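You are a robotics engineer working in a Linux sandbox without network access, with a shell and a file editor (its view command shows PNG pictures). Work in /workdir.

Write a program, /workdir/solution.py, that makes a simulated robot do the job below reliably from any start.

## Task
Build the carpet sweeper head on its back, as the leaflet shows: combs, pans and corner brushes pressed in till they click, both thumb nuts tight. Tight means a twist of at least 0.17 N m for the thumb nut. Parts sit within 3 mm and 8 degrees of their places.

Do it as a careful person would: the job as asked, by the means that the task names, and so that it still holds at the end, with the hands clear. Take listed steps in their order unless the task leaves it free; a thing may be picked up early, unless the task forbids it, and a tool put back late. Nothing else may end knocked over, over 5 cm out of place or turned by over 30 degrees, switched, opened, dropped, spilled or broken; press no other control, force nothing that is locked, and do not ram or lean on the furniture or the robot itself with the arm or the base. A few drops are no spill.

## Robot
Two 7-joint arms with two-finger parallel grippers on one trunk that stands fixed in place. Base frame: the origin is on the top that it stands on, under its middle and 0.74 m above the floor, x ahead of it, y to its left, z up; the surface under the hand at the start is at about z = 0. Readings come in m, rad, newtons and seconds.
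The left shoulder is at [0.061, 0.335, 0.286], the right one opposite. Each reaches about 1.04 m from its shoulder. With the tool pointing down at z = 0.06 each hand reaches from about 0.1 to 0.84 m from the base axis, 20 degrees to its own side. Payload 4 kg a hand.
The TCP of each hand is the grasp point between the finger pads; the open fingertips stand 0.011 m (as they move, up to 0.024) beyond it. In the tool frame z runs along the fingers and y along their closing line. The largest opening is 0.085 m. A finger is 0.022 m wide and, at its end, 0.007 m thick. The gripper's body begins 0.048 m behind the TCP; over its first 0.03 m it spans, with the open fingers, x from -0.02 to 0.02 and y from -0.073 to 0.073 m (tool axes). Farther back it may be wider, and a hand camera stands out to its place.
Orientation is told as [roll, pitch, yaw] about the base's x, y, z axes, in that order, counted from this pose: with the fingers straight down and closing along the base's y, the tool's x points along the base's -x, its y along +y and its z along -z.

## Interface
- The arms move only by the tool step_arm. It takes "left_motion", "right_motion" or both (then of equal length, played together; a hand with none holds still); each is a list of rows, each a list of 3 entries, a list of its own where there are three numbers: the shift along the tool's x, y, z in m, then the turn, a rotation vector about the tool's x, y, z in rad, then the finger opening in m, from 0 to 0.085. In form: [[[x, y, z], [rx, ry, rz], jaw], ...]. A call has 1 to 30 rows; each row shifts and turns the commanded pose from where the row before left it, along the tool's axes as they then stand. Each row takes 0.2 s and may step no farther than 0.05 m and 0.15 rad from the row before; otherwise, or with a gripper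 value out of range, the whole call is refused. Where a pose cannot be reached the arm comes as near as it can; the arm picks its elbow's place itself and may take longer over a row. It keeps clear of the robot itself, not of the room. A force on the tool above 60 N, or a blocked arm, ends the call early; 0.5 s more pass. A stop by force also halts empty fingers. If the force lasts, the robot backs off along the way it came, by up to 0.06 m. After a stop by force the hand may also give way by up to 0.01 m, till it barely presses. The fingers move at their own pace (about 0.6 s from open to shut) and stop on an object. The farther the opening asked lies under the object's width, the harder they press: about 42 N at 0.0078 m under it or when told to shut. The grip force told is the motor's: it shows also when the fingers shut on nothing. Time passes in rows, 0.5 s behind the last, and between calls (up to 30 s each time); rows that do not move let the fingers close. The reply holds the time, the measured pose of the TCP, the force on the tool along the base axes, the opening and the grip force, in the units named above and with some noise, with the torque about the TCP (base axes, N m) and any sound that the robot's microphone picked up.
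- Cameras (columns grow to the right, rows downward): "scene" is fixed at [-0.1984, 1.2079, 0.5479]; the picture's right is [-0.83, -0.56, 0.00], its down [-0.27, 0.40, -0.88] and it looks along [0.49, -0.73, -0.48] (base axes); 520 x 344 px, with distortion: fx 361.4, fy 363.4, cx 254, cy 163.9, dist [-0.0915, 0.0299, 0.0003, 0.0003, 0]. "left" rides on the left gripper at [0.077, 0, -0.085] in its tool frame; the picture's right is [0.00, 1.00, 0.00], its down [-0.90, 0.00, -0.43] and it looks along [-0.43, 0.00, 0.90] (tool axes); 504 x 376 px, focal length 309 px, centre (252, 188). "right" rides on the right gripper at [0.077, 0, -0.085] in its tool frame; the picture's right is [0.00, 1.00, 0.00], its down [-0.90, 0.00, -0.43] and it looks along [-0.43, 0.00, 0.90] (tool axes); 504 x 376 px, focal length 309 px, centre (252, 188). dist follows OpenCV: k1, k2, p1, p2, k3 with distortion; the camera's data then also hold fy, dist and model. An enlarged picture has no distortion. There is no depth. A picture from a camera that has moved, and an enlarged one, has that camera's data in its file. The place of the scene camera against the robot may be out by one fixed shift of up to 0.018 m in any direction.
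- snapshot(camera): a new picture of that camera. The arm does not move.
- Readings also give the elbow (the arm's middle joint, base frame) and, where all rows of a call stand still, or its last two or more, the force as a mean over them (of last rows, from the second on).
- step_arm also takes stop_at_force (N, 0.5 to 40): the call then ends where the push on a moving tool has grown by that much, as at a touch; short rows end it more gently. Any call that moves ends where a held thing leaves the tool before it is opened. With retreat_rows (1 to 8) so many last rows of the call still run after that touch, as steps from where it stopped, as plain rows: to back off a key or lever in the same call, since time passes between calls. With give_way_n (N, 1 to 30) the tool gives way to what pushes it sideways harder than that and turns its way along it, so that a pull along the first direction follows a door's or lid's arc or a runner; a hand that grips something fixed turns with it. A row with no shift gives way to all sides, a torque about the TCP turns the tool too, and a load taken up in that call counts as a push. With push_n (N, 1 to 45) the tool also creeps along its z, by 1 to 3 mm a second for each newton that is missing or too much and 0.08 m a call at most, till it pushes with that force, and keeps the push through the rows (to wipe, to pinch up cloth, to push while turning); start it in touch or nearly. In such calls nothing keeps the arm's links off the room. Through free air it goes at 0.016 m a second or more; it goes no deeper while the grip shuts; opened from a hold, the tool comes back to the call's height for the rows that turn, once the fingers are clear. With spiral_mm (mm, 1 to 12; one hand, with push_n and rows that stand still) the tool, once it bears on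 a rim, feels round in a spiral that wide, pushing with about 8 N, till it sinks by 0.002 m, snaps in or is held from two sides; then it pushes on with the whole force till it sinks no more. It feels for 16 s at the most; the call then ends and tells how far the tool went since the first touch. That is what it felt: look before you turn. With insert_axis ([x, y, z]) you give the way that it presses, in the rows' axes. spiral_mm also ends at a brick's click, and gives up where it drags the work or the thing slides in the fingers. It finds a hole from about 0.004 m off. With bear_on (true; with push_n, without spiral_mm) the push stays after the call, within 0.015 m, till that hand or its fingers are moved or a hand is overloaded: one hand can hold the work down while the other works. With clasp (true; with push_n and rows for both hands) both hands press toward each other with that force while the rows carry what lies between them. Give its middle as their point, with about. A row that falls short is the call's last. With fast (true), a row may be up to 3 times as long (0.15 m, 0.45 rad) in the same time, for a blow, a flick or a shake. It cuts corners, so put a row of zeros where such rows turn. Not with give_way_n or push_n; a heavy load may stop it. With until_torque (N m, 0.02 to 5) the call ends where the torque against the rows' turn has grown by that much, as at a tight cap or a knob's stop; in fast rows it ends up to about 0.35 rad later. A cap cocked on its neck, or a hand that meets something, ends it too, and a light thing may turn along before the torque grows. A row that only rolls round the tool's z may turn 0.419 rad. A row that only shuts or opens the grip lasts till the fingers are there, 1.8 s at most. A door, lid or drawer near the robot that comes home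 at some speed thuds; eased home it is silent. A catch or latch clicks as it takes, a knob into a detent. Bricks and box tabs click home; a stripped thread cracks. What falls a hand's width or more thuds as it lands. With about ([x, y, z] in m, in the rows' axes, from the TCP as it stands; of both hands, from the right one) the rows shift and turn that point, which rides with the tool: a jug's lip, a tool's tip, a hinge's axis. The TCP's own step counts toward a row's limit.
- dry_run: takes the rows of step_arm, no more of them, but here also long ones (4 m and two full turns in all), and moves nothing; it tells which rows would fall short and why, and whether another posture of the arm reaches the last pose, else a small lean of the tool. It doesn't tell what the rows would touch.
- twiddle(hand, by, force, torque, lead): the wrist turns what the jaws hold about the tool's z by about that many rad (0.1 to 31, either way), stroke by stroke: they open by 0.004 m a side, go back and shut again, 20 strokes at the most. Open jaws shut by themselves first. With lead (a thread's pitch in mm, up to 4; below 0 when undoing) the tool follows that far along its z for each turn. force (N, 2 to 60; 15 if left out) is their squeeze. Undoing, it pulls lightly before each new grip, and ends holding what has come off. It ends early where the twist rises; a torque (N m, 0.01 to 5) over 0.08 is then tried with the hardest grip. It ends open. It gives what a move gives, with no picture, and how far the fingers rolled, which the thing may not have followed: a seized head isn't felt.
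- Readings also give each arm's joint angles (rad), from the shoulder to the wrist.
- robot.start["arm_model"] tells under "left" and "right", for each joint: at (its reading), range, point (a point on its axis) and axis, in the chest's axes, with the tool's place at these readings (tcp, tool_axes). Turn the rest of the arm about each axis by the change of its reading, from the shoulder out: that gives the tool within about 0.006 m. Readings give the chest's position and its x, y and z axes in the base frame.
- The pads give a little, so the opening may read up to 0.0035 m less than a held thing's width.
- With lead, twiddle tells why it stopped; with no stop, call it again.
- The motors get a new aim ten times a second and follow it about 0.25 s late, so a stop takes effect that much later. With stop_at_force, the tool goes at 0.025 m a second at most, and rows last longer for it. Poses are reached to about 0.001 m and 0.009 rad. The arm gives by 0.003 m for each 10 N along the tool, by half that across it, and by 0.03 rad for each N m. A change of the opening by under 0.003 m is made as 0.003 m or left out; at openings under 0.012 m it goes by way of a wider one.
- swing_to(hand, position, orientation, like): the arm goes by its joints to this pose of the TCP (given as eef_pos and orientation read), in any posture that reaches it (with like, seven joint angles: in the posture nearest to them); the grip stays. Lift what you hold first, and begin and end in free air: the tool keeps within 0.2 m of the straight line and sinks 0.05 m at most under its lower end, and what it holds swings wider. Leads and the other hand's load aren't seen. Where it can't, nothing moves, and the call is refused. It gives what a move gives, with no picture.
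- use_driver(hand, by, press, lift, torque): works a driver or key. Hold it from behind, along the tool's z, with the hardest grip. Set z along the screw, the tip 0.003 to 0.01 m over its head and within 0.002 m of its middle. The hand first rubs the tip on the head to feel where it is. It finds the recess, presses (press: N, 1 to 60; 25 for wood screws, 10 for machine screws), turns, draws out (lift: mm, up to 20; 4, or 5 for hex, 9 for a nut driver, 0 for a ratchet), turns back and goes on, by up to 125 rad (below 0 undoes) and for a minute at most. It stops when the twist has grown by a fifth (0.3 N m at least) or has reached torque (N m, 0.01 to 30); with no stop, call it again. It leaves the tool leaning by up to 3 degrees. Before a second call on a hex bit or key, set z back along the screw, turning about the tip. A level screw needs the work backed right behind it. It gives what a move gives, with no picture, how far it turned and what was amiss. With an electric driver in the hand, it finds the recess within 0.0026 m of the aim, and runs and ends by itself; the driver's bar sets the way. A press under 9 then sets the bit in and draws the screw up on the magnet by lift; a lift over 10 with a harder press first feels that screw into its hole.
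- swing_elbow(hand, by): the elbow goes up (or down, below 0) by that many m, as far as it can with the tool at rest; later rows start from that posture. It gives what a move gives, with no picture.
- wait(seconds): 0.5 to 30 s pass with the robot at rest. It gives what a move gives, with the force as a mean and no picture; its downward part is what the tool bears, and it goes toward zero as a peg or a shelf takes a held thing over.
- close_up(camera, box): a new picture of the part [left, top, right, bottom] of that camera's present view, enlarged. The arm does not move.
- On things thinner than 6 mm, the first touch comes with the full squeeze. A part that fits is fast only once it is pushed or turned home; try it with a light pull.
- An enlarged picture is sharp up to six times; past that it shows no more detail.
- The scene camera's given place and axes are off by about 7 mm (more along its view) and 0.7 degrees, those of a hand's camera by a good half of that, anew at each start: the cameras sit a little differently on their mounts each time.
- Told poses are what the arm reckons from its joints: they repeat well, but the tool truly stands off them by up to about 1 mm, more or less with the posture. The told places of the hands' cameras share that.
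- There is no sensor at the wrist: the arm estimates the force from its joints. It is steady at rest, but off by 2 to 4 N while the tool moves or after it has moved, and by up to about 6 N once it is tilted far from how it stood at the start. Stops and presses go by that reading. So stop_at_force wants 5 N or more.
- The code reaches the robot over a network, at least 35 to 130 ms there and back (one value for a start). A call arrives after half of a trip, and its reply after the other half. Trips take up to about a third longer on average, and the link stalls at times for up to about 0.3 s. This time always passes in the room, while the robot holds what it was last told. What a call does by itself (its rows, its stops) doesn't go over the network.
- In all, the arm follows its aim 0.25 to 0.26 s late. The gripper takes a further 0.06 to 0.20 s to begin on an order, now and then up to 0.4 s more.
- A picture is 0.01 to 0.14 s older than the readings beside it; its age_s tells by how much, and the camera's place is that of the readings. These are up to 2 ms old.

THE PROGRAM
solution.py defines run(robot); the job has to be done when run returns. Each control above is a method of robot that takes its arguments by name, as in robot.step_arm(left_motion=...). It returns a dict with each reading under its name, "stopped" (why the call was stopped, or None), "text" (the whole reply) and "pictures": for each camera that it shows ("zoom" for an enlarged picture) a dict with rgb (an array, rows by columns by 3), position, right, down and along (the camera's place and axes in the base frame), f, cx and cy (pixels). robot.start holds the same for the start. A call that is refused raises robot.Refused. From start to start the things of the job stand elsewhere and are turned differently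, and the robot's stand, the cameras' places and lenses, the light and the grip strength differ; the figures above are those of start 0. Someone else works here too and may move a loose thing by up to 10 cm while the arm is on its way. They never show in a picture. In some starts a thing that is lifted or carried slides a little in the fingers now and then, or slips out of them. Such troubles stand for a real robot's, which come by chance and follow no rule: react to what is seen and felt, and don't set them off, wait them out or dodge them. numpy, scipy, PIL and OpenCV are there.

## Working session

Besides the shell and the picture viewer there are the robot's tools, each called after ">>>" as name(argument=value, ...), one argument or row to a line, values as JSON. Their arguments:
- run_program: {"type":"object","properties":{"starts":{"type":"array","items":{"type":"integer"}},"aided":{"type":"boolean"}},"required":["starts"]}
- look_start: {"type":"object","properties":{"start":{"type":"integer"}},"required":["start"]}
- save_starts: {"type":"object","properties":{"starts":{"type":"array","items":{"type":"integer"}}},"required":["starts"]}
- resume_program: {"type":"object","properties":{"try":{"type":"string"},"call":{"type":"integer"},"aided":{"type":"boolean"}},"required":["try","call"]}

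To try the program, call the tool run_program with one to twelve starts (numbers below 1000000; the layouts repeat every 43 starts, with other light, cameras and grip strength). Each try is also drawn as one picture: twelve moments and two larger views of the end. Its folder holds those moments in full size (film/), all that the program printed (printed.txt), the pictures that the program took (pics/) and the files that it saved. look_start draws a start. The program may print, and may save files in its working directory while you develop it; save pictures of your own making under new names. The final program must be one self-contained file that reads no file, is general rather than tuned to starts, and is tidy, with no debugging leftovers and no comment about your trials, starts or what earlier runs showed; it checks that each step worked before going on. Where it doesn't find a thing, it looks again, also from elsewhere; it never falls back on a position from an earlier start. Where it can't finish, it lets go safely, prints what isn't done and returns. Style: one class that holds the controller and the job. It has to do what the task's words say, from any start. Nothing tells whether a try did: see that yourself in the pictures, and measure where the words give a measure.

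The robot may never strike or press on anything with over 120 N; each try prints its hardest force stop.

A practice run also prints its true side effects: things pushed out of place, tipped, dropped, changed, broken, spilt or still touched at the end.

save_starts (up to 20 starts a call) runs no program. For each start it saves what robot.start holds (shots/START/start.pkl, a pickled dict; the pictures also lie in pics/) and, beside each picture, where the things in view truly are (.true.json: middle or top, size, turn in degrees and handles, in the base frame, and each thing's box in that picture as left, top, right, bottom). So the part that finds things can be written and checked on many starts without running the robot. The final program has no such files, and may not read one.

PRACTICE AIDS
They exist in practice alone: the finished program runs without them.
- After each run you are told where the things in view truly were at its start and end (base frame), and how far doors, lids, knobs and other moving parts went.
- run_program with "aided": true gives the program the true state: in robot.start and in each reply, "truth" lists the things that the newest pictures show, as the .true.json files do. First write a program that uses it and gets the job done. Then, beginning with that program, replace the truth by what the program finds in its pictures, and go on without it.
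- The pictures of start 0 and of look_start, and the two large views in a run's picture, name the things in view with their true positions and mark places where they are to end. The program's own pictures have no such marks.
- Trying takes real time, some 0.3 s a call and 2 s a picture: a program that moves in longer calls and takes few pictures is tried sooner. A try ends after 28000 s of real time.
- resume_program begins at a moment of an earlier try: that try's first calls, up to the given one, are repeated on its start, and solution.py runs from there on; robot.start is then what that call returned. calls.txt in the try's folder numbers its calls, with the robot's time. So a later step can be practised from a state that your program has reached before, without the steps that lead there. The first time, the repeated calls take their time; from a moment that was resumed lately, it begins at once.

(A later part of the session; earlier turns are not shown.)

```bash
cd /workdir; cat src/3_vision.py
```

```text
# ---------------------------------------------------------------- pictures

def make_view(picture, tool, mount, opening):
    image = cv2.GaussianBlur(picture["rgb"].astype(np.float32), (0, 0), 0.7)
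    return Record(image=image, tool=tool, camera=tool @ mount, f=picture["f"], masks={},
                  centre=np.array([picture["cx"], picture["cy"]]) - 0.5,
                  hand=(gripper(round(opening / MM)).shape, tool))


def project(view, points):
    local = (points - view.camera[:3, 3]) @ view.camera[:3, :3]
    return local[..., :2] / np.maximum(local[..., 2:], 0.01) * view.f + view.centre


def rays(view, pixels):
    flat = (pixels - view.centre) / view.f
    return np.c_[flat, np.ones(len(flat))] @ view.camera[:3, :3].T


def on_level(view, pixels, z):
    """Where the pixels' rays meet the level z."""
    way, eye = rays(view, pixels), view.camera[:3, 3]
    return eye + way * ((z - eye[2]) / np.minimum(way[:, 2:], -0.05))


def in_frame(view, pixels, border=3):
    return ((pixels > border) & (pixels < np.array(view.image.shape[1::-1]) - 1 - border)).all(-1)


def sample(image, pixels, outside=None):
    border = cv2.BORDER_REPLICATE if outside is None else cv2.BORDER_CONSTANT
    return cv2.remap(image, np.clip(pixels, -9, 9999).astype(np.float32), None, cv2.INTER_LINEAR,
                     borderMode=border, borderValue=outside or 0)


def covered(view, points, blockers, grow=1.2 * MM):
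    """Whether each point is hidden by one of the (shape, pose) pairs."""
    hidden = np.zeros(len(points), bool)
    for shape, frame in blockers:
        back = inv(frame)
        hidden |= crosses(shape, apply(back, points), apply(back, view.camera[:3, 3]), grow)
    return hidden


def depth_map(view, solids, grow=0.0):
    """For each pixel, the depth of the nearest of the (shape, pose) pairs; infinite where there is none."""
    rows, columns = view.image.shape[:2]
    grid = np.mgrid[1:rows:3, 1:columns:3][::-1].transpose(1, 2, 0)
    eye, ways = view.camera[:3, 3], rays(view, grid.reshape(-1, 2))
    depth = np.full(len(ways), np.inf)
    for shape, frame in solids:
        near = norm(np.cross(ways, frame[:3, 3] - eye), axis=1) < (shape.radius + grow) * norm(ways, axis=1)
        enter = passages(shape, apply(inv(frame), [eye]), apply(inv(frame), eye + ways[near]), grow)[0]
        depth[near] = np.minimum(depth[near], np.where(enter > 0, enter, np.inf).min(1))
    return cv2.resize(depth.reshape(grid.shape[:2]).astype(np.float32), (columns, rows), interpolation=cv2.INTER_NEAREST)


def colour_mask(view, colour):
    """1 where the picture has that colour, 0 where it has not, and NaN behind the fingers."""
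    if not view.masks:
        image = view.image
        light = image.max(2)
        plain = (light - image.min(2) < 0.3 * light) & (light > 0.7 * np.percentile(light, 70))
        grey = np.median(image[plain], axis=0) if plain.sum() > 500 else np.full(3, 140.0)
        tint = (image / grey).astype(np.float32)
        hue, strength, value = cv2.split(cv2.cvtColor(tint, cv2.COLOR_RGB2HSV))
        vivid = strength * value > 0.05
        around = cv2.morphologyEx(cv2.blur(value, (3, 3)), cv2.MORPH_CLOSE, patch(view, 0.045))
        red = vivid & ((hue < 14) | (hue > 340)) & (strength > 0.38)
        green = (hue > 75) & (hue < 170) & (strength > 0.17) & (strength * value > 0.035)
        excess_green = np.maximum(tint[..., 1] - tint[..., [0, 2]].max(2), 0)
        fingers = np.isfinite(depth_map(view, [view.hand], 1.5 * MM))
        masks = {
            "red": red | (strength > 0.3) & cv2.morphologyEx(np.uint8(red), cv2.MORPH_CLOSE, patch(view, 0.12)),
            "yellow": vivid & (hue > 36) & (hue < 68) & (strength > np.clip(1.5 - value, 0.16, 0.55)),
            "wood": vivid & (hue > 15) & (hue < 43) & (strength > 0.27),
            "green": green,
            "greenness": 1.5 * excess_green / (cv2.dilate(excess_green, np.ones((25, 25))) + 0.06),
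            "tufted": cv2.morphologyEx(green | speckled(view, value, strength < 0.45), cv2.MORPH_CLOSE, disc(view, 0.008)),
            "blue": vivid & (hue > 195) & (hue < 235) & (strength > 0.38),
            "dark": (value < 0.62 * around) & (strength * value < 0.13),
            "inked": (strength > 0.3) | (value < 0.6 * around),
            "bare": (strength < 0.22) & (value > 0.7 * around),
            "bristly": solidified(mottled(value, disc(view, 0.007), 0.22, 0.02) & (hue > 8) & (hue < 42) & (strength > 0.25),
                                  disc(view, 0.005), disc(view, 0.014)),
            "grey": solidified(edged(view, value) & (strength < 0.22) & (value > 0.25 * around), disc(view, 0), disc(view, 0.007))}
        view.masks = {name: np.where(fingers, np.nan, mask).astype(np.float32) for name, mask in masks.items()}
    return view.masks[colour]


def patch(view, width, form=cv2.MORPH_RECT):
    """A square of pixels that is about that wide on the table."""
    return cv2.getStructuringElement(form, (max(3, int(width * view.f / view.camera[2, 3]) | 1),) * 2)


def disc(view, width):
    return patch(view, width, cv2.MORPH_ELLIPSE)


def speckled(view, value, pale):
    """Where the picture is speckled as by tufts of bristles; from afar they show as corners only."""
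    if view.camera[2, 3] > 0.31:
        speckle = np.sqrt(np.abs(cv2.cornerMinEigenVal(value, 5))) > 0.028 * (cv2.blur(value, (5, 5)) + 0.05)
        return cv2.erode(cv2.morphologyEx(np.uint8(speckle & pale), cv2.MORPH_OPEN, disc(view, 0.016)), disc(view, 0))
    return solidified(mottled(value, disc(view, 0.005), 0.2, 0.07) & pale, disc(view, 0.003), disc(view, 0.01))


def mottled(value, grain, contrast, floor):
    """Where light and dark alternate within the size of that grain."""
    high, low = (cv2.morphologyEx(value, way, grain) for way in (cv2.MORPH_CLOSE, cv2.MORPH_OPEN))
    return high - low > contrast * (high + floor)


def edged(view, value):
    """Where sharp edges lie close together, as they do on a wheel but not on the table of the same colour."""
    detail = np.abs(value - cv2.GaussianBlur(value, (0, 0), 1.6))
    sharp = detail > np.maximum(0.022 * (value + 0.15), 5 * np.percentile(detail, 35))
    return cv2.erode(solidified(sharp, disc(view, 0.014), disc(view, 0.008)), np.ones((3, 3)))


def solidified(mask, gaps, specks):
    """The mask with gaps of one size filled and specks of another taken away."""
    return cv2.morphologyEx(cv2.morphologyEx(np.uint8(mask), cv2.MORPH_CLOSE, gaps), cv2.MORPH_OPEN, specks)


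def search(score, spread, count=1000, rounds=4):
    """Random search around zero that narrows down on the best trials; score(trials, fineness)."""
    random = np.random.default_rng(1)
    best = np.zeros((1, len(spread)))
    for k in range(rounds):
        noise = random.normal(size=(count, len(spread))) * spread * (0.6 * 0.45 ** k if k else 1.2)
        trials = np.r_[best, best[random.integers(len(best), size=count)] + noise]
        scores = score(trials, 0.5 ** k)
        best = trials[np.argsort(-scores)[:max(3, 24 >> k)]]
    return best[0], scores.max()


def visible_edges(shape, frame, view, blockers, outline):
    """Points on the edges of a solid or a tracing that are in sight, and the direction across each edge."""
    eye = apply(inv(frame), view.camera[:3, 3])
    is_tracing = not hasattr(shape, "middle")
    points, tangents = (shape.points, shape.tangents) if is_tracing else edges_seen(shape, eye)
    keep = in_frame(view, project(view, apply(frame, points)))
    keep[keep] = ~covered(view, apply(frame, points[keep]), blockers)
    points, across = points[keep], np.cross(tangents[keep], points[keep] - eye)
    across /= norm(across, axis=1, keepdims=True) + 1e-12
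    if outline and not is_tracing:
        ahead, back = (crosses(shape, points + s * 0.7 * MM * across, eye, behind=True) for s in (1, -1))
        points, across = points[ahead != back], (across * np.where(ahead, -1, 1)[:, None])[ahead != back]
    return apply(frame, points), across @ frame[:3, :3].T


def edge_model(shape, frame, view, about, blockers, outline):
    """The model's visible edge points in the picture: pixels, normals, their change with the pose, px per m."""
    world, across = visible_edges(shape, frame, view, blockers, outline)
    normals = (across @ view.camera[:3, :3])[:, :2]
    length = norm(normals, axis=1, keepdims=True) + 1e-9
    scale = view.f / ((world - view.camera[:3, 3]) @ view.camera[:3, 2:3]) / length
    local = across @ about[:3, :3]
    slopes = np.c_[local, np.cross(apply(inv(about), world), local)] * scale
    return project(view, world), normals / length, slopes, scale[:, 0]


def edge_profiles(image, pixels, normals, offsets):
    """Contrast across each edge point at these offsets; in a mask, the fall from inside to outside."""
    image = image if image.ndim == 3 else cv2.GaussianBlur(image, (3, 3), 0.8)
    step = offsets[1] - offsets[0]
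    line = np.r_[offsets[0] - step, offsets, offsets[-1] + step]
    spots = pixels[:, None] + line[:, None] * normals[:, None]
    along = (normals[:, ::-1] * [1, -1])[:, None]
    values = sum(sample(image, spots + k * along) for k in (-1.7, 0, 1.7)) / 3
    fall = values[:, :-2] - values[:, 2:]
    return norm(fall, axis=2) if image.ndim == 3 else 60 * np.maximum(np.nan_to_num(fall), 0)


def edge_peaks(image, pixels, normals):
    """Strength and offset of the edges that cross each normal near its point."""
    offsets = np.arange(-7, 7.1, 0.5)
    contrast = edge_profiles(image, pixels, normals, offsets)
    left, middle, right = contrast[:, :-2], contrast[:, 1:-1], contrast[:, 2:]
    return (middle * ((middle >= left) & (middle >= right) & (middle > 3)),
            offsets[1:-1] + 0.25 * (right - left) / np.maximum(2 * middle - left - right, 1e-3))


def nearest_edges(peaks, places, expected, slack):
    """For each point, the strength of the best edge near the expected offset, and how far it lies from there."""
    misses = np.clip(places - expected[:, None], -20, 20)
    pick = np.arange(len(peaks)), (np.sqrt(peaks) * np.exp(-(misses / slack[:, None]) ** 2)).argmax(1)
    return peaks[pick], np.where(peaks[pick] > 0, misses[pick], 0)


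def trace(shape, frame, view, blockers):
    """A tracing of a thing: all the edges that the picture shows on it, laid onto its solid."""
    slopes = np.stack([cv2.Sobel(view.image, -1, 1, 0), cv2.Sobel(view.image, -1, 0, 1)], -1)
    rows, columns = np.nonzero(cv2.Canny(*np.moveaxis(slopes, -1, 0).astype(np.int16).copy(), 25, 50, L2gradient=True))
    pixels, slopes = np.c_[columns, rows].astype(float), slopes[rows, columns]
    normals = slopes[np.arange(len(rows)), norm(slopes, axis=2).argmax(1)]
    normals /= norm(normals, axis=1, keepdims=True)
    misses = nearest_edges(*edge_peaks(view.image, pixels, normals), 0 * rows, 1 + 0 * rows)[1]
    way, eye = rays(view, pixels + misses[:, None] * normals), view.camera[:3, 3]
    depth = np.fmin.reduce(passages(shape, apply(inv(frame), [eye]), apply(inv(frame), eye + way), 0.6 * MM)[0], 1)
    points, tangents = eye + way * depth[:, None], np.cross(way, normals @ view.camera[:3, :2].T)
    keep = np.isfinite(depth) & (np.abs(misses) < 1)
    keep[keep] = ~covered(view, points[keep], [view.hand, *blockers])
    return Record(points=apply(inv(frame), points[keep]), tangents=tangents[keep] @ frame[:3, :3])


def align(shape, frame, views, spread, about=None, blockers=(), colour=None):
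    """Fit a model's edges to one picture or several, or its outline to where they show a colour.

    spread is the doubt about the pose: three shifts and three turns in the frame about.
    Gives the fitted pose and the share of the model's edge points that lie on an edge (NaN if too few show).
    """
    about = pose(frame[:3, 3]) if about is None else about
    images = [colour_mask(view, colour) if colour else view.image for view in views]
    spread, change, share = np.array(spread, float), np.zeros(6), 0.0

    def moved():
        return about @ pose(change[:3], change[3:]) @ inv(about) @ frame

    for doubt in (1.0, 0.25, 0.0):
        models = [edge_model(shape, moved(), view, about, [view.hand, *blockers], bool(colour)) for view in views]
        scans = [(image, *model[:2]) for image, model in zip(images, models) if len(model[0])]
        _, normals, slopes, scale = map(np.concatenate, zip(*models))
        if len(normals) < 15:
            return frame, np.nan
        if np.percentile(norm(slopes * spread * doubt, axis=1), 90) > 1:
            change += best_overlay(scans, slopes, spread, doubt, change)
        if doubt < 1:
            change, share = snap_to_edges(scans, normals, slopes, scale, spread, change)
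    return moved(), share


def best_overlay(scans, slopes, spread, doubt, change):
    """The change of pose that lays the most edge points on contrast."""
    some = slice(None, None, 1 + len(slopes) // 500)
    slopes = slopes[some]
    wander = np.percentile(norm(slopes * spread * doubt, axis=1), 90)
    step = max(1.0, wander / 20)
    count = int(3 * wander / step) + 4
    contrast = np.vstack([edge_profiles(*scan, step * np.arange(-count, count + 1)) for scan in scans])[some]
    contrast = (contrast / (contrast + 25)).astype(np.float32)
    starts = np.arange(len(slopes)) * (2 * count + 1)

    def score(trials, fineness):
        width = int(0.3 * wander * fineness / step) | 1
        table = cv2.blur(cv2.dilate(contrast, np.ones((1, width), np.uint8)), (width, 1))
        table[:, [0, -1]] = 0
        index = np.clip(trials @ slopes.T / step + count + 0.5, 0, 2 * count).astype(int)
        return table.ravel()[index + starts].mean(1) - 0.003 * (((change + trials) / spread) ** 2).sum(1)

    return search(score, spread * doubt)[0]


def snap_to_edges(scans, normals, slopes, scale, spread, start):
    """Robust least squares on the nearest strong edges. In the share of hits, the rarest direction counts extra."""
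    peaks, places = map(np.vstack, zip(*(edge_peaks(*scan) for scan in scans)))
    tolerance = np.maximum(0.7, 0.3 * MM * scale)
    change = start.copy()
    for slack in (3, 2, 1.5, 1, 1, 1):
        strength, miss = nearest_edges(peaks, places, slopes @ (change - start), 2 * slack * tolerance)
        weight = strength / (strength + 10) / (1 + (miss / (slack * tolerance)) ** 2) / tolerance ** 2
        weight *= min(1, 150 / len(slopes))
        change += np.linalg.solve((slopes.T * weight) @ slopes + np.diag(spread ** -2),
                                  slopes.T @ (weight * miss) - change / spread ** 2)
    rare = (normals @ np.linalg.eigh(normals.T @ normals)[1][:, 0]) ** 4 + 1e-9
    return change, np.average((strength > 5) & (np.abs(miss) < 1.5 * tolerance), weights=1 + rare / rare.mean())
```

```bash
cd /workdir; cat src/4_finding.py
```

```text
# ---------------------------------------------------------------- finding things

COLOURS = {"housing": "red", "rack": "wood", "cradle": "wood", "comb": "yellow", "pan": "blue", "wheel": "grey",
           "roller": "bristly", "guard": "dark", "nut": "yellow", "brush": "tufted"}
TILTS = {"comb": (0, 1.728), "brush": (0, PI / 2, PI), "nut": (0, PI / 2)}
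ALIKE = {"comb": ("nut",), "nut": ("comb",), "wheel": ("guard", "brush"), "guard": ("wheel", "roller")}
ON_TABLE = (0.004, 0.004, 0.0005, 0.003, 0.003, 0.03)
PROPPED = (0.002, 0.002, 0.002, 0.05, 0.05, 0.05)


def new_thing(kind, frame, base=None, seat=None, lost=False, propped=False):
    """A thing on the table, on a base, or propped anyhow. It has a seat once built in, and knows where it was missed."""
    return Record(kind=kind, frame=frame, base=base, seat=seat, lost=lost, propped=propped, mistaken=[])


def resting(kind, tilt=0.0):
    """The pose of a thing that rests on the table at the origin, tipped about its x."""
    points = apply(spin(x=tilt), SKINS[kind])
    low, high = points.min(0), points.max(0)
    return shift(0, -(low[1] + high[1]) / 2, -low[2]) @ spin(x=tilt)


def levelled(kind, frame):
    """The resting pose nearest to that pose."""
    rest = max((resting(kind, s * tilt) for tilt in TILTS.get(kind, [0]) for s in BOTH), key=lambda rest: rest[2, :3] @ frame[2, :3])
    return upright(frame @ inv(rest)) @ rest


def laid_flat(kind, frame):
    """The resting pose that a part at that pose, or at one that looks the same, is nearest to."""
    return min((levelled(kind, same) for same in frame @ SYMMETRIES[kind]), key=lambda flat: apart(kind, flat, frame))


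def apart(kind, a, b):
    """How far a part at one pose stands out from itself at another."""
    return distance(BULKS[kind], apply(inv(a) @ b, SKINS[kind][::7])).max()


def contents(kind, frame):
    """Kind and pose of the parts that a full holder bears."""
    if kind == "rack":
        return [("wheel", frame @ shift(x * MM, 0, 0.030)) for x in RACK_SLOTS]
    return [("roller", frame @ shift(0, s * 0.036, 0.028)) for s in BOTH if kind == "cradle"]


def placed(trials, points):
    """The points, turned and shifted on the table by each trial (x, y, yaw)."""
    flat = (points[:, 0] + 1j * points[:, 1]) * np.exp(1j * trials[:, 2:]) + trials[:, :1] + 1j * trials[:, 1:2]
    return np.stack([flat.real, flat.imag, np.broadcast_to(points[:, 2], flat.shape)], -1)


def coverage(views, colour, points):
    """For each set of points, the share of their sightings that show the colour."""
    total = count = 0
    for view in views:
        values = sample(colour_mask(view, colour), project(view, points), outside=np.nan)
        total, count = total + np.nansum(values, -1), count + np.isfinite(values).sum(-1)
    return total / np.maximum(count, 0.8 * points.shape[-2])


def best_places(views, colour, inside, outside, trials, spread, turns=(0,)):
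    """Near the best trial, turned each way, the place where the inside points show the colour and the outside ones don't."""
    def score(some):
        return coverage(views, colour, placed(some, inside)) - 0.7 * coverage(views, colour, placed(some, outside))

    for start in trials[score(trials).argmax()] + np.outer(turns, (0, 0, 1)):
        change, best = search(lambda some, _: score(start + some), np.array(spread), count=200)
        x, y, yaw = start + change
        yield pose((x, y, 0), (0, 0, yaw)), best


@lru_cache(maxsize=None)
def probes(kind, tilt):
    """Points within a resting thing, and points on the table around it."""
    rest, shape = resting(kind, tilt), SHAPES[kind]
    reach = shape.radius + 0.02
    ground = np.random.default_rng(0).uniform((-reach, -reach, 0), (reach, reach, 0), (4000, 3))
    outline = apply(rest, SKINS[kind])[:, :2]
    away = cKDTree(outline).query(ground[:, :2])[0]
    return apply(rest, shape.filling), ground[(away > 0.004) & (away < 0.011)][:60]


def shown_share(view, points):
    """The share of the points that lie in the picture and not behind the fingers."""
    return np.isfinite(sample(colour_mask(view, "red"), project(view, points)[None], outside=np.nan)).mean()


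def sightings(kind, views, tilts, others, near=None, within=0.0):
    """Things of a kind that rest on the table beside the others, the likeliest first.

    With near, only those within that distance of this pose.
    """
    shape, colour, random, found = SHAPES[kind], COLOURS[kind], np.random.default_rng(2), []
    size = np.sort(shape.high - shape.low)
    for view in views:
        mask = cv2.morphologyEx(np.uint8(colour_mask(view, colour) == 1), cv2.MORPH_CLOSE,
                                patch(view, 0.018 if kind == "rack" else 0.004))
        count, labels, stats, _ = cv2.connectedComponentsWithStats(mask)
        areas = stats[:, cv2.CC_STAT_AREA] * (view.camera[2, 3] / view.f) ** 2 / (size[1] * size[2])
        for label in np.flatnonzero((areas > 0.08) & (areas < 12) & (np.arange(count) > 0)):
            pixels = random.permutation(np.argwhere(labels == label)[:, ::-1])[:500]
            spots = on_level(view, pixels, size[0] / 2)
            spots = spots[~covered(view, spots, bulks(others), grow=0.002)]
            if near is not None:
                spots = spots[norm(spots[:, :2] - near[:2, 3], axis=1) < within + shape.radius]
            for _ in range(3):
                spots = spots[~covered(view, spots, bulks(found), grow=0.006)]
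                if areas[label] * len(spots) < (0.2 if areas[label] > 0.5 else 0.06) * len(pixels):
                    break
                thing = max((fit for tilt in tilts for fit in fit_blob(kind, views, tilt, spots, random)),
                            key=lambda fit: fit.quality, default=None)
                if thing is None or thing.quality < 0.3:
                    break
                found.append(thing)
    found = [thing for thing in found if near is None or gap(thing.frame, near) < within]
    found = [thing for thing in found if stands_free(thing, views, others)]
    found.sort(key=lambda thing: -thing.quality)
    return [a for k, a in enumerate(found) if not any(overlap(a, b) for b in found[:k])]


def stands_free(thing, views, others):
    """Whether a sighting is more than a piece of some other thing."""
    points = apply(thing.frame, SHAPES[thing.kind].filling)
    return not any(overlap(thing, other, -0.002) for other in others) and any(
        shown_share(view, points) > 0.3 and covered(view, points, bulks(others)).mean() < 0.5 for view in views)


def overlap(a, b, grow=0.004):
    points = apply(inv(b.frame) @ a.frame, SHAPES[a.kind].filling)
    return np.mean(distance(BULKS[b.kind], points) < grow) > 0.15


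def bulks(things):
    return [(BULKS[thing.kind], thing.frame) for thing in things]


def fit_blob(kind, views, tilt, spots, random):
    """Lay a resting thing over the spots of a coloured blob, in each way that gives about the same outline."""
    shape, colour = SHAPES[kind], COLOURS[kind]
    shares = [shown_share(view, spots) for view in views]
    views = [views[k] for k in np.argsort(shares)[::-1][:3] if shares[k] > 0]
    trials = np.c_[spots[random.integers(len(spots), size=700), :2], random.uniform(-PI, PI, 700)]
    turns = (0, PI / 2) if kind == "housing" else (0, PI) if 0 < tilt < PI else (0,)
    for place, score in best_places(views, colour, *probes(kind, tilt), trials, (0.15 * shape.radius,) * 2 + (0.12,), turns):
        if score > 0.35:
            frame = place @ resting(kind, tilt)
            shown = [shown_share(view, apply(frame, shape.filling)) for view in views]
            fits = [measure(kind, frame, view, 2.5, [(SHAPES[part], at) for part, at in contents(kind, frame)])
                    for view, share in zip(views, shown) if share >= 0.9 * max(shown)]
            frame, quality = max(fits, key=lambda fit: np.nan_to_num(fit[1]))
            yield Record(kind=kind, frame=frame, quality=np.nan_to_num(quality) * likeness(kind, frame, views))


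def measure(kind, frame, view, doubt, blockers):
    """Fit a resting thing, first to its colour's outline and then to its edges; gives pose and share of edges."""
    spread = np.multiply(ON_TABLE, (doubt, doubt, 1, 1, 1, doubt))
    frame, outline = align(BULKS[kind], frame, [view], spread, None, blockers, COLOURS[kind])
    frame, edges = fit_edges(kind, frame, [view], np.multiply(ON_TABLE, 0.5), blockers)
    return frame, edges if np.isnan(outline) or kind in ("wheel", "roller") else (outline + edges) / 2


def fit_edges(kind, frame, views, spread, blockers, about=None):
    """Fit a thing to its edges; a brush to the outline of its green body or, where its tufts hide that, to theirs."""
    if kind != "brush":
        return align(SHAPES[kind], frame, views, spread, about, blockers)
    eyes = apply(inv(frame), [view.camera[:3, 3] for view in views])
    oblique = [view for view, eye in zip(views, eyes) if eye[2] < 0.96 * norm(eye)]
    if oblique:
        return align(SHAPES[kind], frame, oblique, spread, about, blockers, "greenness")
    return align(BULKS[kind], frame, views, spread, about, blockers, "tufted")


def likeness(kind, frame, views):
    """How well the colours within a thing's outline bear it out, from 0 to 1."""
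    filling = apply(frame, SHAPES[kind].filling)[None]
    share = coverage(views, COLOURS[kind], filling)[0]
    if kind == "brush":
        share *= min(1, 0.6 + 4 * max(coverage([view], "green", filling)[0] for view in views))
        share *= min(1, 1.3 - coverage(views, "dark", filling)[0])
    return share


def evidence(kind, view, things):
    """What a picture shows of that kind's colour beside the known things, in blobs, and how far these things are."""
    alike = [thing for thing in things if thing.kind not in SHAPES or thing.kind in (kind, *ALIKE.get(kind, ()))]
    known = solidified(np.isfinite(depth_map(view, bulks(alike), 0.002)), disc(view, 0.02), disc(view, 0))
    mask = np.where(known, np.nan, colour_mask(view, COLOURS[kind]))
    count, labels = cv2.connectedComponents(solidified(mask == 1, disc(view, 0.004), disc(view, 0)))
    size = np.sort(SHAPES[kind].high - SHAPES[kind].low)
    blobs = [np.argwhere(labels == label)[:, ::-1] for label in range(1, count)]
    blobs = [blob for blob in blobs if len(blob) * (view.camera[2, 3] / view.f) ** 2 > 0.1 * size[0] * size[2]]
    return Record(view=view, mask=mask, blobs=blobs, depth=np.minimum(depth_map(view, bulks(things), -0.001), 9),
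                  outside=cv2.distanceTransform(np.uint8(mask == 0), cv2.DIST_L2, 3))


def blob_near(seen, point, reach):
    """The pixels of those blobs whose middles lie about within reach of a point."""
    eye = seen.view.camera[:3, 3]
    away = np.array([norm(blob.mean(0) - project(seen.view, point)) * norm(point - eye) / seen.view.f for blob in seen.blobs])
    return np.vstack([np.zeros((0, 2))] + [blob for blob, far in zip(seen.blobs, away) if far < reach])


def misfit(kind, frames, seen, blob, tolerance):
    """For each pose, how much of the part would show where its colour doesn't, plus how much of the blob is left over."""
    view, cloud = seen.view, SHAPES[kind].filling
    points = cloud @ frames[:, :3, :3].transpose(0, 2, 1) + frames[:, None, :3, 3]
    pixels, depth = project(view, points).astype(np.float32), (points - view.camera[:3, 3]) @ view.camera[:3, 2]
    scale = depth.mean(1, keepdims=True) / view.f / tolerance
    astray = sample(seen.outside, pixels, outside=0) * (depth < sample(seen.depth, pixels)) * scale
    some = blob[::1 + len(blob) // 50].astype(np.float32)
    spare = np.sqrt(np.maximum(((pixels ** 2).sum(2)[..., None] - 2 * pixels @ some.T).min(1) + (some ** 2).sum(1), 0)) * scale
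    return (2 * (astray / (1 + astray)).mean(1) + (spare / (3 + spare)).sum(1) / max(1, len(some))
            + np.maximum(0.001 - points[..., 2].min(1), 0) / (10 * tolerance))


def outlined(kind, sights, starts, rounds):
    """From these poses, narrow down on the one at which a part best covers the blobs; sights are (evidence, blob) pairs."""
    random, shape = np.random.default_rng(4), SHAPES[kind]
    middle, frames = shift(*shape.filling.mean(0)), starts
    extent = norm(np.cross(np.eye(3)[:, None], shape.filling - middle[:3, 3]), axis=2).max(1)
    for step in 0.0008 * 1.45 ** np.arange(rounds)[::-1]:
        costs = sum(misfit(kind, frames, *sight, 2 * step) for sight in sights)
        frames = frames[np.argsort(costs)[:3 + int(2500 * step)]]
        noise = np.tile(np.eye(4), (400, 1, 1))
        noise[:, :3, :3] = Rotation.from_rotvec(random.normal(size=(400, 3)) * step / extent).as_matrix()
        noise[:, :3, 3] = random.normal(size=(400, 3)) * 0.6 * step
        frames = np.r_[frames, random.choice(frames, 400) @ middle @ noise @ inv(middle)]
    return frames[0]


def first_guesses(kind, point):
    """Poses of a part around a point, half of them nearly level."""
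    random, shape = np.random.default_rng(5), SHAPES[kind]
    angles = random.uniform(-PI, PI, (2000, 3))
    angles[:1000, :2] = np.round(angles[:1000, :2] * (2 / PI, 0.3)) * PI / 2
    frames = np.tile(np.eye(4), (len(angles), 1, 1))
    frames[:, :3, :3] = Rotation.from_euler("xyz", angles).as_matrix()
    frames[:, :3, 3] = point + random.normal(size=angles.shape) * (0.2 * shape.radius, 0.2 * shape.radius, 0.015)
    return frames @ shift(*-shape.filling.mean(0))


def agreement(kind, frame, sights):
    """How well a part at that pose and the blobs cover each other, from 0 to 1."""
    shares, shape = [], SHAPES[kind]
    for seen, blob in sights:
        view, points = seen.view, apply(frame, shape.filling)
        pixels, eye = project(view, points)[None], view.camera[:3, 3]
        shown = (points - eye) @ view.camera[:3, 2] < sample(seen.depth, pixels)[0]
        inside = sample(seen.mask.astype(np.float32), pixels, outside=np.nan)[0, shown]
        ends = apply(inv(frame), eye + rays(view, blob[::1 + len(blob) // 200]))
        explained = crosses(BULKS[kind], ends, apply(inv(frame), eye), 0.0015)
        shares.append((np.nansum(inside) / max(15, np.isfinite(inside).sum(), 0.7 * len(inside)), explained.sum() / max(1, len(ends))))
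    return np.mean(shares, axis=0).prod()


def strays(kind, view, things):
    """Places where a picture may show a part of that kind that is none of the things, each with its likelihood."""
    seen = evidence(kind, view, things)
    for blob in sorted(seen.blobs, key=len, reverse=True)[:8]:
        point = on_level(view, blob, 0.025).mean(0)
        sights = [(seen, blob_near(seen, point, 0.1 if kind == "roller" else 0.002))]
        frame = outlined(kind, sights, first_guesses(kind, point)[::2], 6)
        edges = fit_edges(kind, frame, [view], np.multiply(PROPPED, 2), bulks(things))[1]
        yield Record(frame=pose(point), quality=(np.nan_to_num(edges) + agreement(kind, frame, sights)) / 2)


def identify(kind, views, point, things, niches):
    """The pose of a part near a point, from close pictures: lying on the table, in one of the niches, or propped."""
    def refined(frame, propped):
        spread = np.multiply(PROPPED, 1.5) if propped else ON_TABLE
        frame = fit_edges(kind, frame, views, spread, bulks(things))[0]
        option = new_thing(kind, frame if propped else levelled(kind, frame), propped=propped)
        edges = [fit_edges(kind, option.frame, [view], np.divide(spread, 4), bulks(things))[1] for view in views]
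        sunk = np.mean(clearance(apply(option.frame, SKINS[kind]), things) < -0.001)
        option.quality = (np.mean(np.nan_to_num(edges)) + agreement(kind, option.frame, sights)) / 2 - 2 * sunk
        option.rank = option.quality + 0.02 * option.frame[2, 2] - 0.06 * propped + right_way_up(kind, option.frame, views)
        return option

    shape, middle, options = SHAPES[kind], shift(*SHAPES[kind].filling.mean(0)), []
    sights = [(seen, blob_near(seen, point, shape.radius + 0.012)) for seen in (evidence(kind, view, things) for view in views)]
    rough = outlined(kind, sights, first_guesses(kind, point), 9)
    for turn in VARIANTS[kind]:
        frame = outlined(kind, sights, (rough @ middle @ turn @ inv(middle))[None], 1 if kind == "wheel" else 5)
        options.append(refined(max(frame @ FLIPS[kind], key=lambda flipped: flipped[2, 2]), True))
        options.append(refined(laid_flat(kind, options[-1].frame), False))
    options += [refined(niche.frame, True) for niche in niches if gap(niche.frame @ middle, rough @ middle) < 0.02]
    best = max(options, key=lambda option: option.rank)
    found = next((niche for niche in niches if niche.base and apart(kind, niche.frame, best.frame) < 0.0022), best)
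    found.quality = best.quality
    return found


def right_way_up(kind, frame, views):
    """A bonus for a brush whose body lies where the green is; it shows mostly green only from below."""
    if kind != "brush":
        return 0
    filling = SHAPES[kind].filling
    body, tufts = (coverage(views, "green", apply(frame, filling[side * (filling[:, 2] - 0.01) > 0])[None])[0] for side in BOTH)
    return 0.3 * (body - tufts + frame[2, 2] * (0.65 - (body + tufts) / 2))


def find_leaflet(views, housing):
    """The leaflet stands behind the housing; its nine red drawings give its place."""
    def face(across, up):
        return np.array([(-0.097 + 0.55 * u, a, 0.835 * u) for a in across for u in up])

    drawings = face([y + d for y in (-0.135, 0, 0.135) for d in (-0.025, 0, 0.025)],
                    [u + d for u in (0.047, 0.122, 0.214) for d in (-0.008, 0.008)])
    margins = np.r_[face((-0.205, -0.069, 0.069, 0.205), np.linspace(0.01, 0.26, 8)),
                    face(np.linspace(-0.2, 0.2, 9), (0.003, 0.085, 0.17, 0.27))]
    trials = np.random.default_rng(3).uniform(-1, 1, (3000, 3)) * (0.15, 0.15, 0.5) + (*housing[:2, 3], 0) + (0.31, 0, 0)
    return next(best_places(views, "inked", drawings, margins, trials, (0.02, 0.02, 0.08)))[0]
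```

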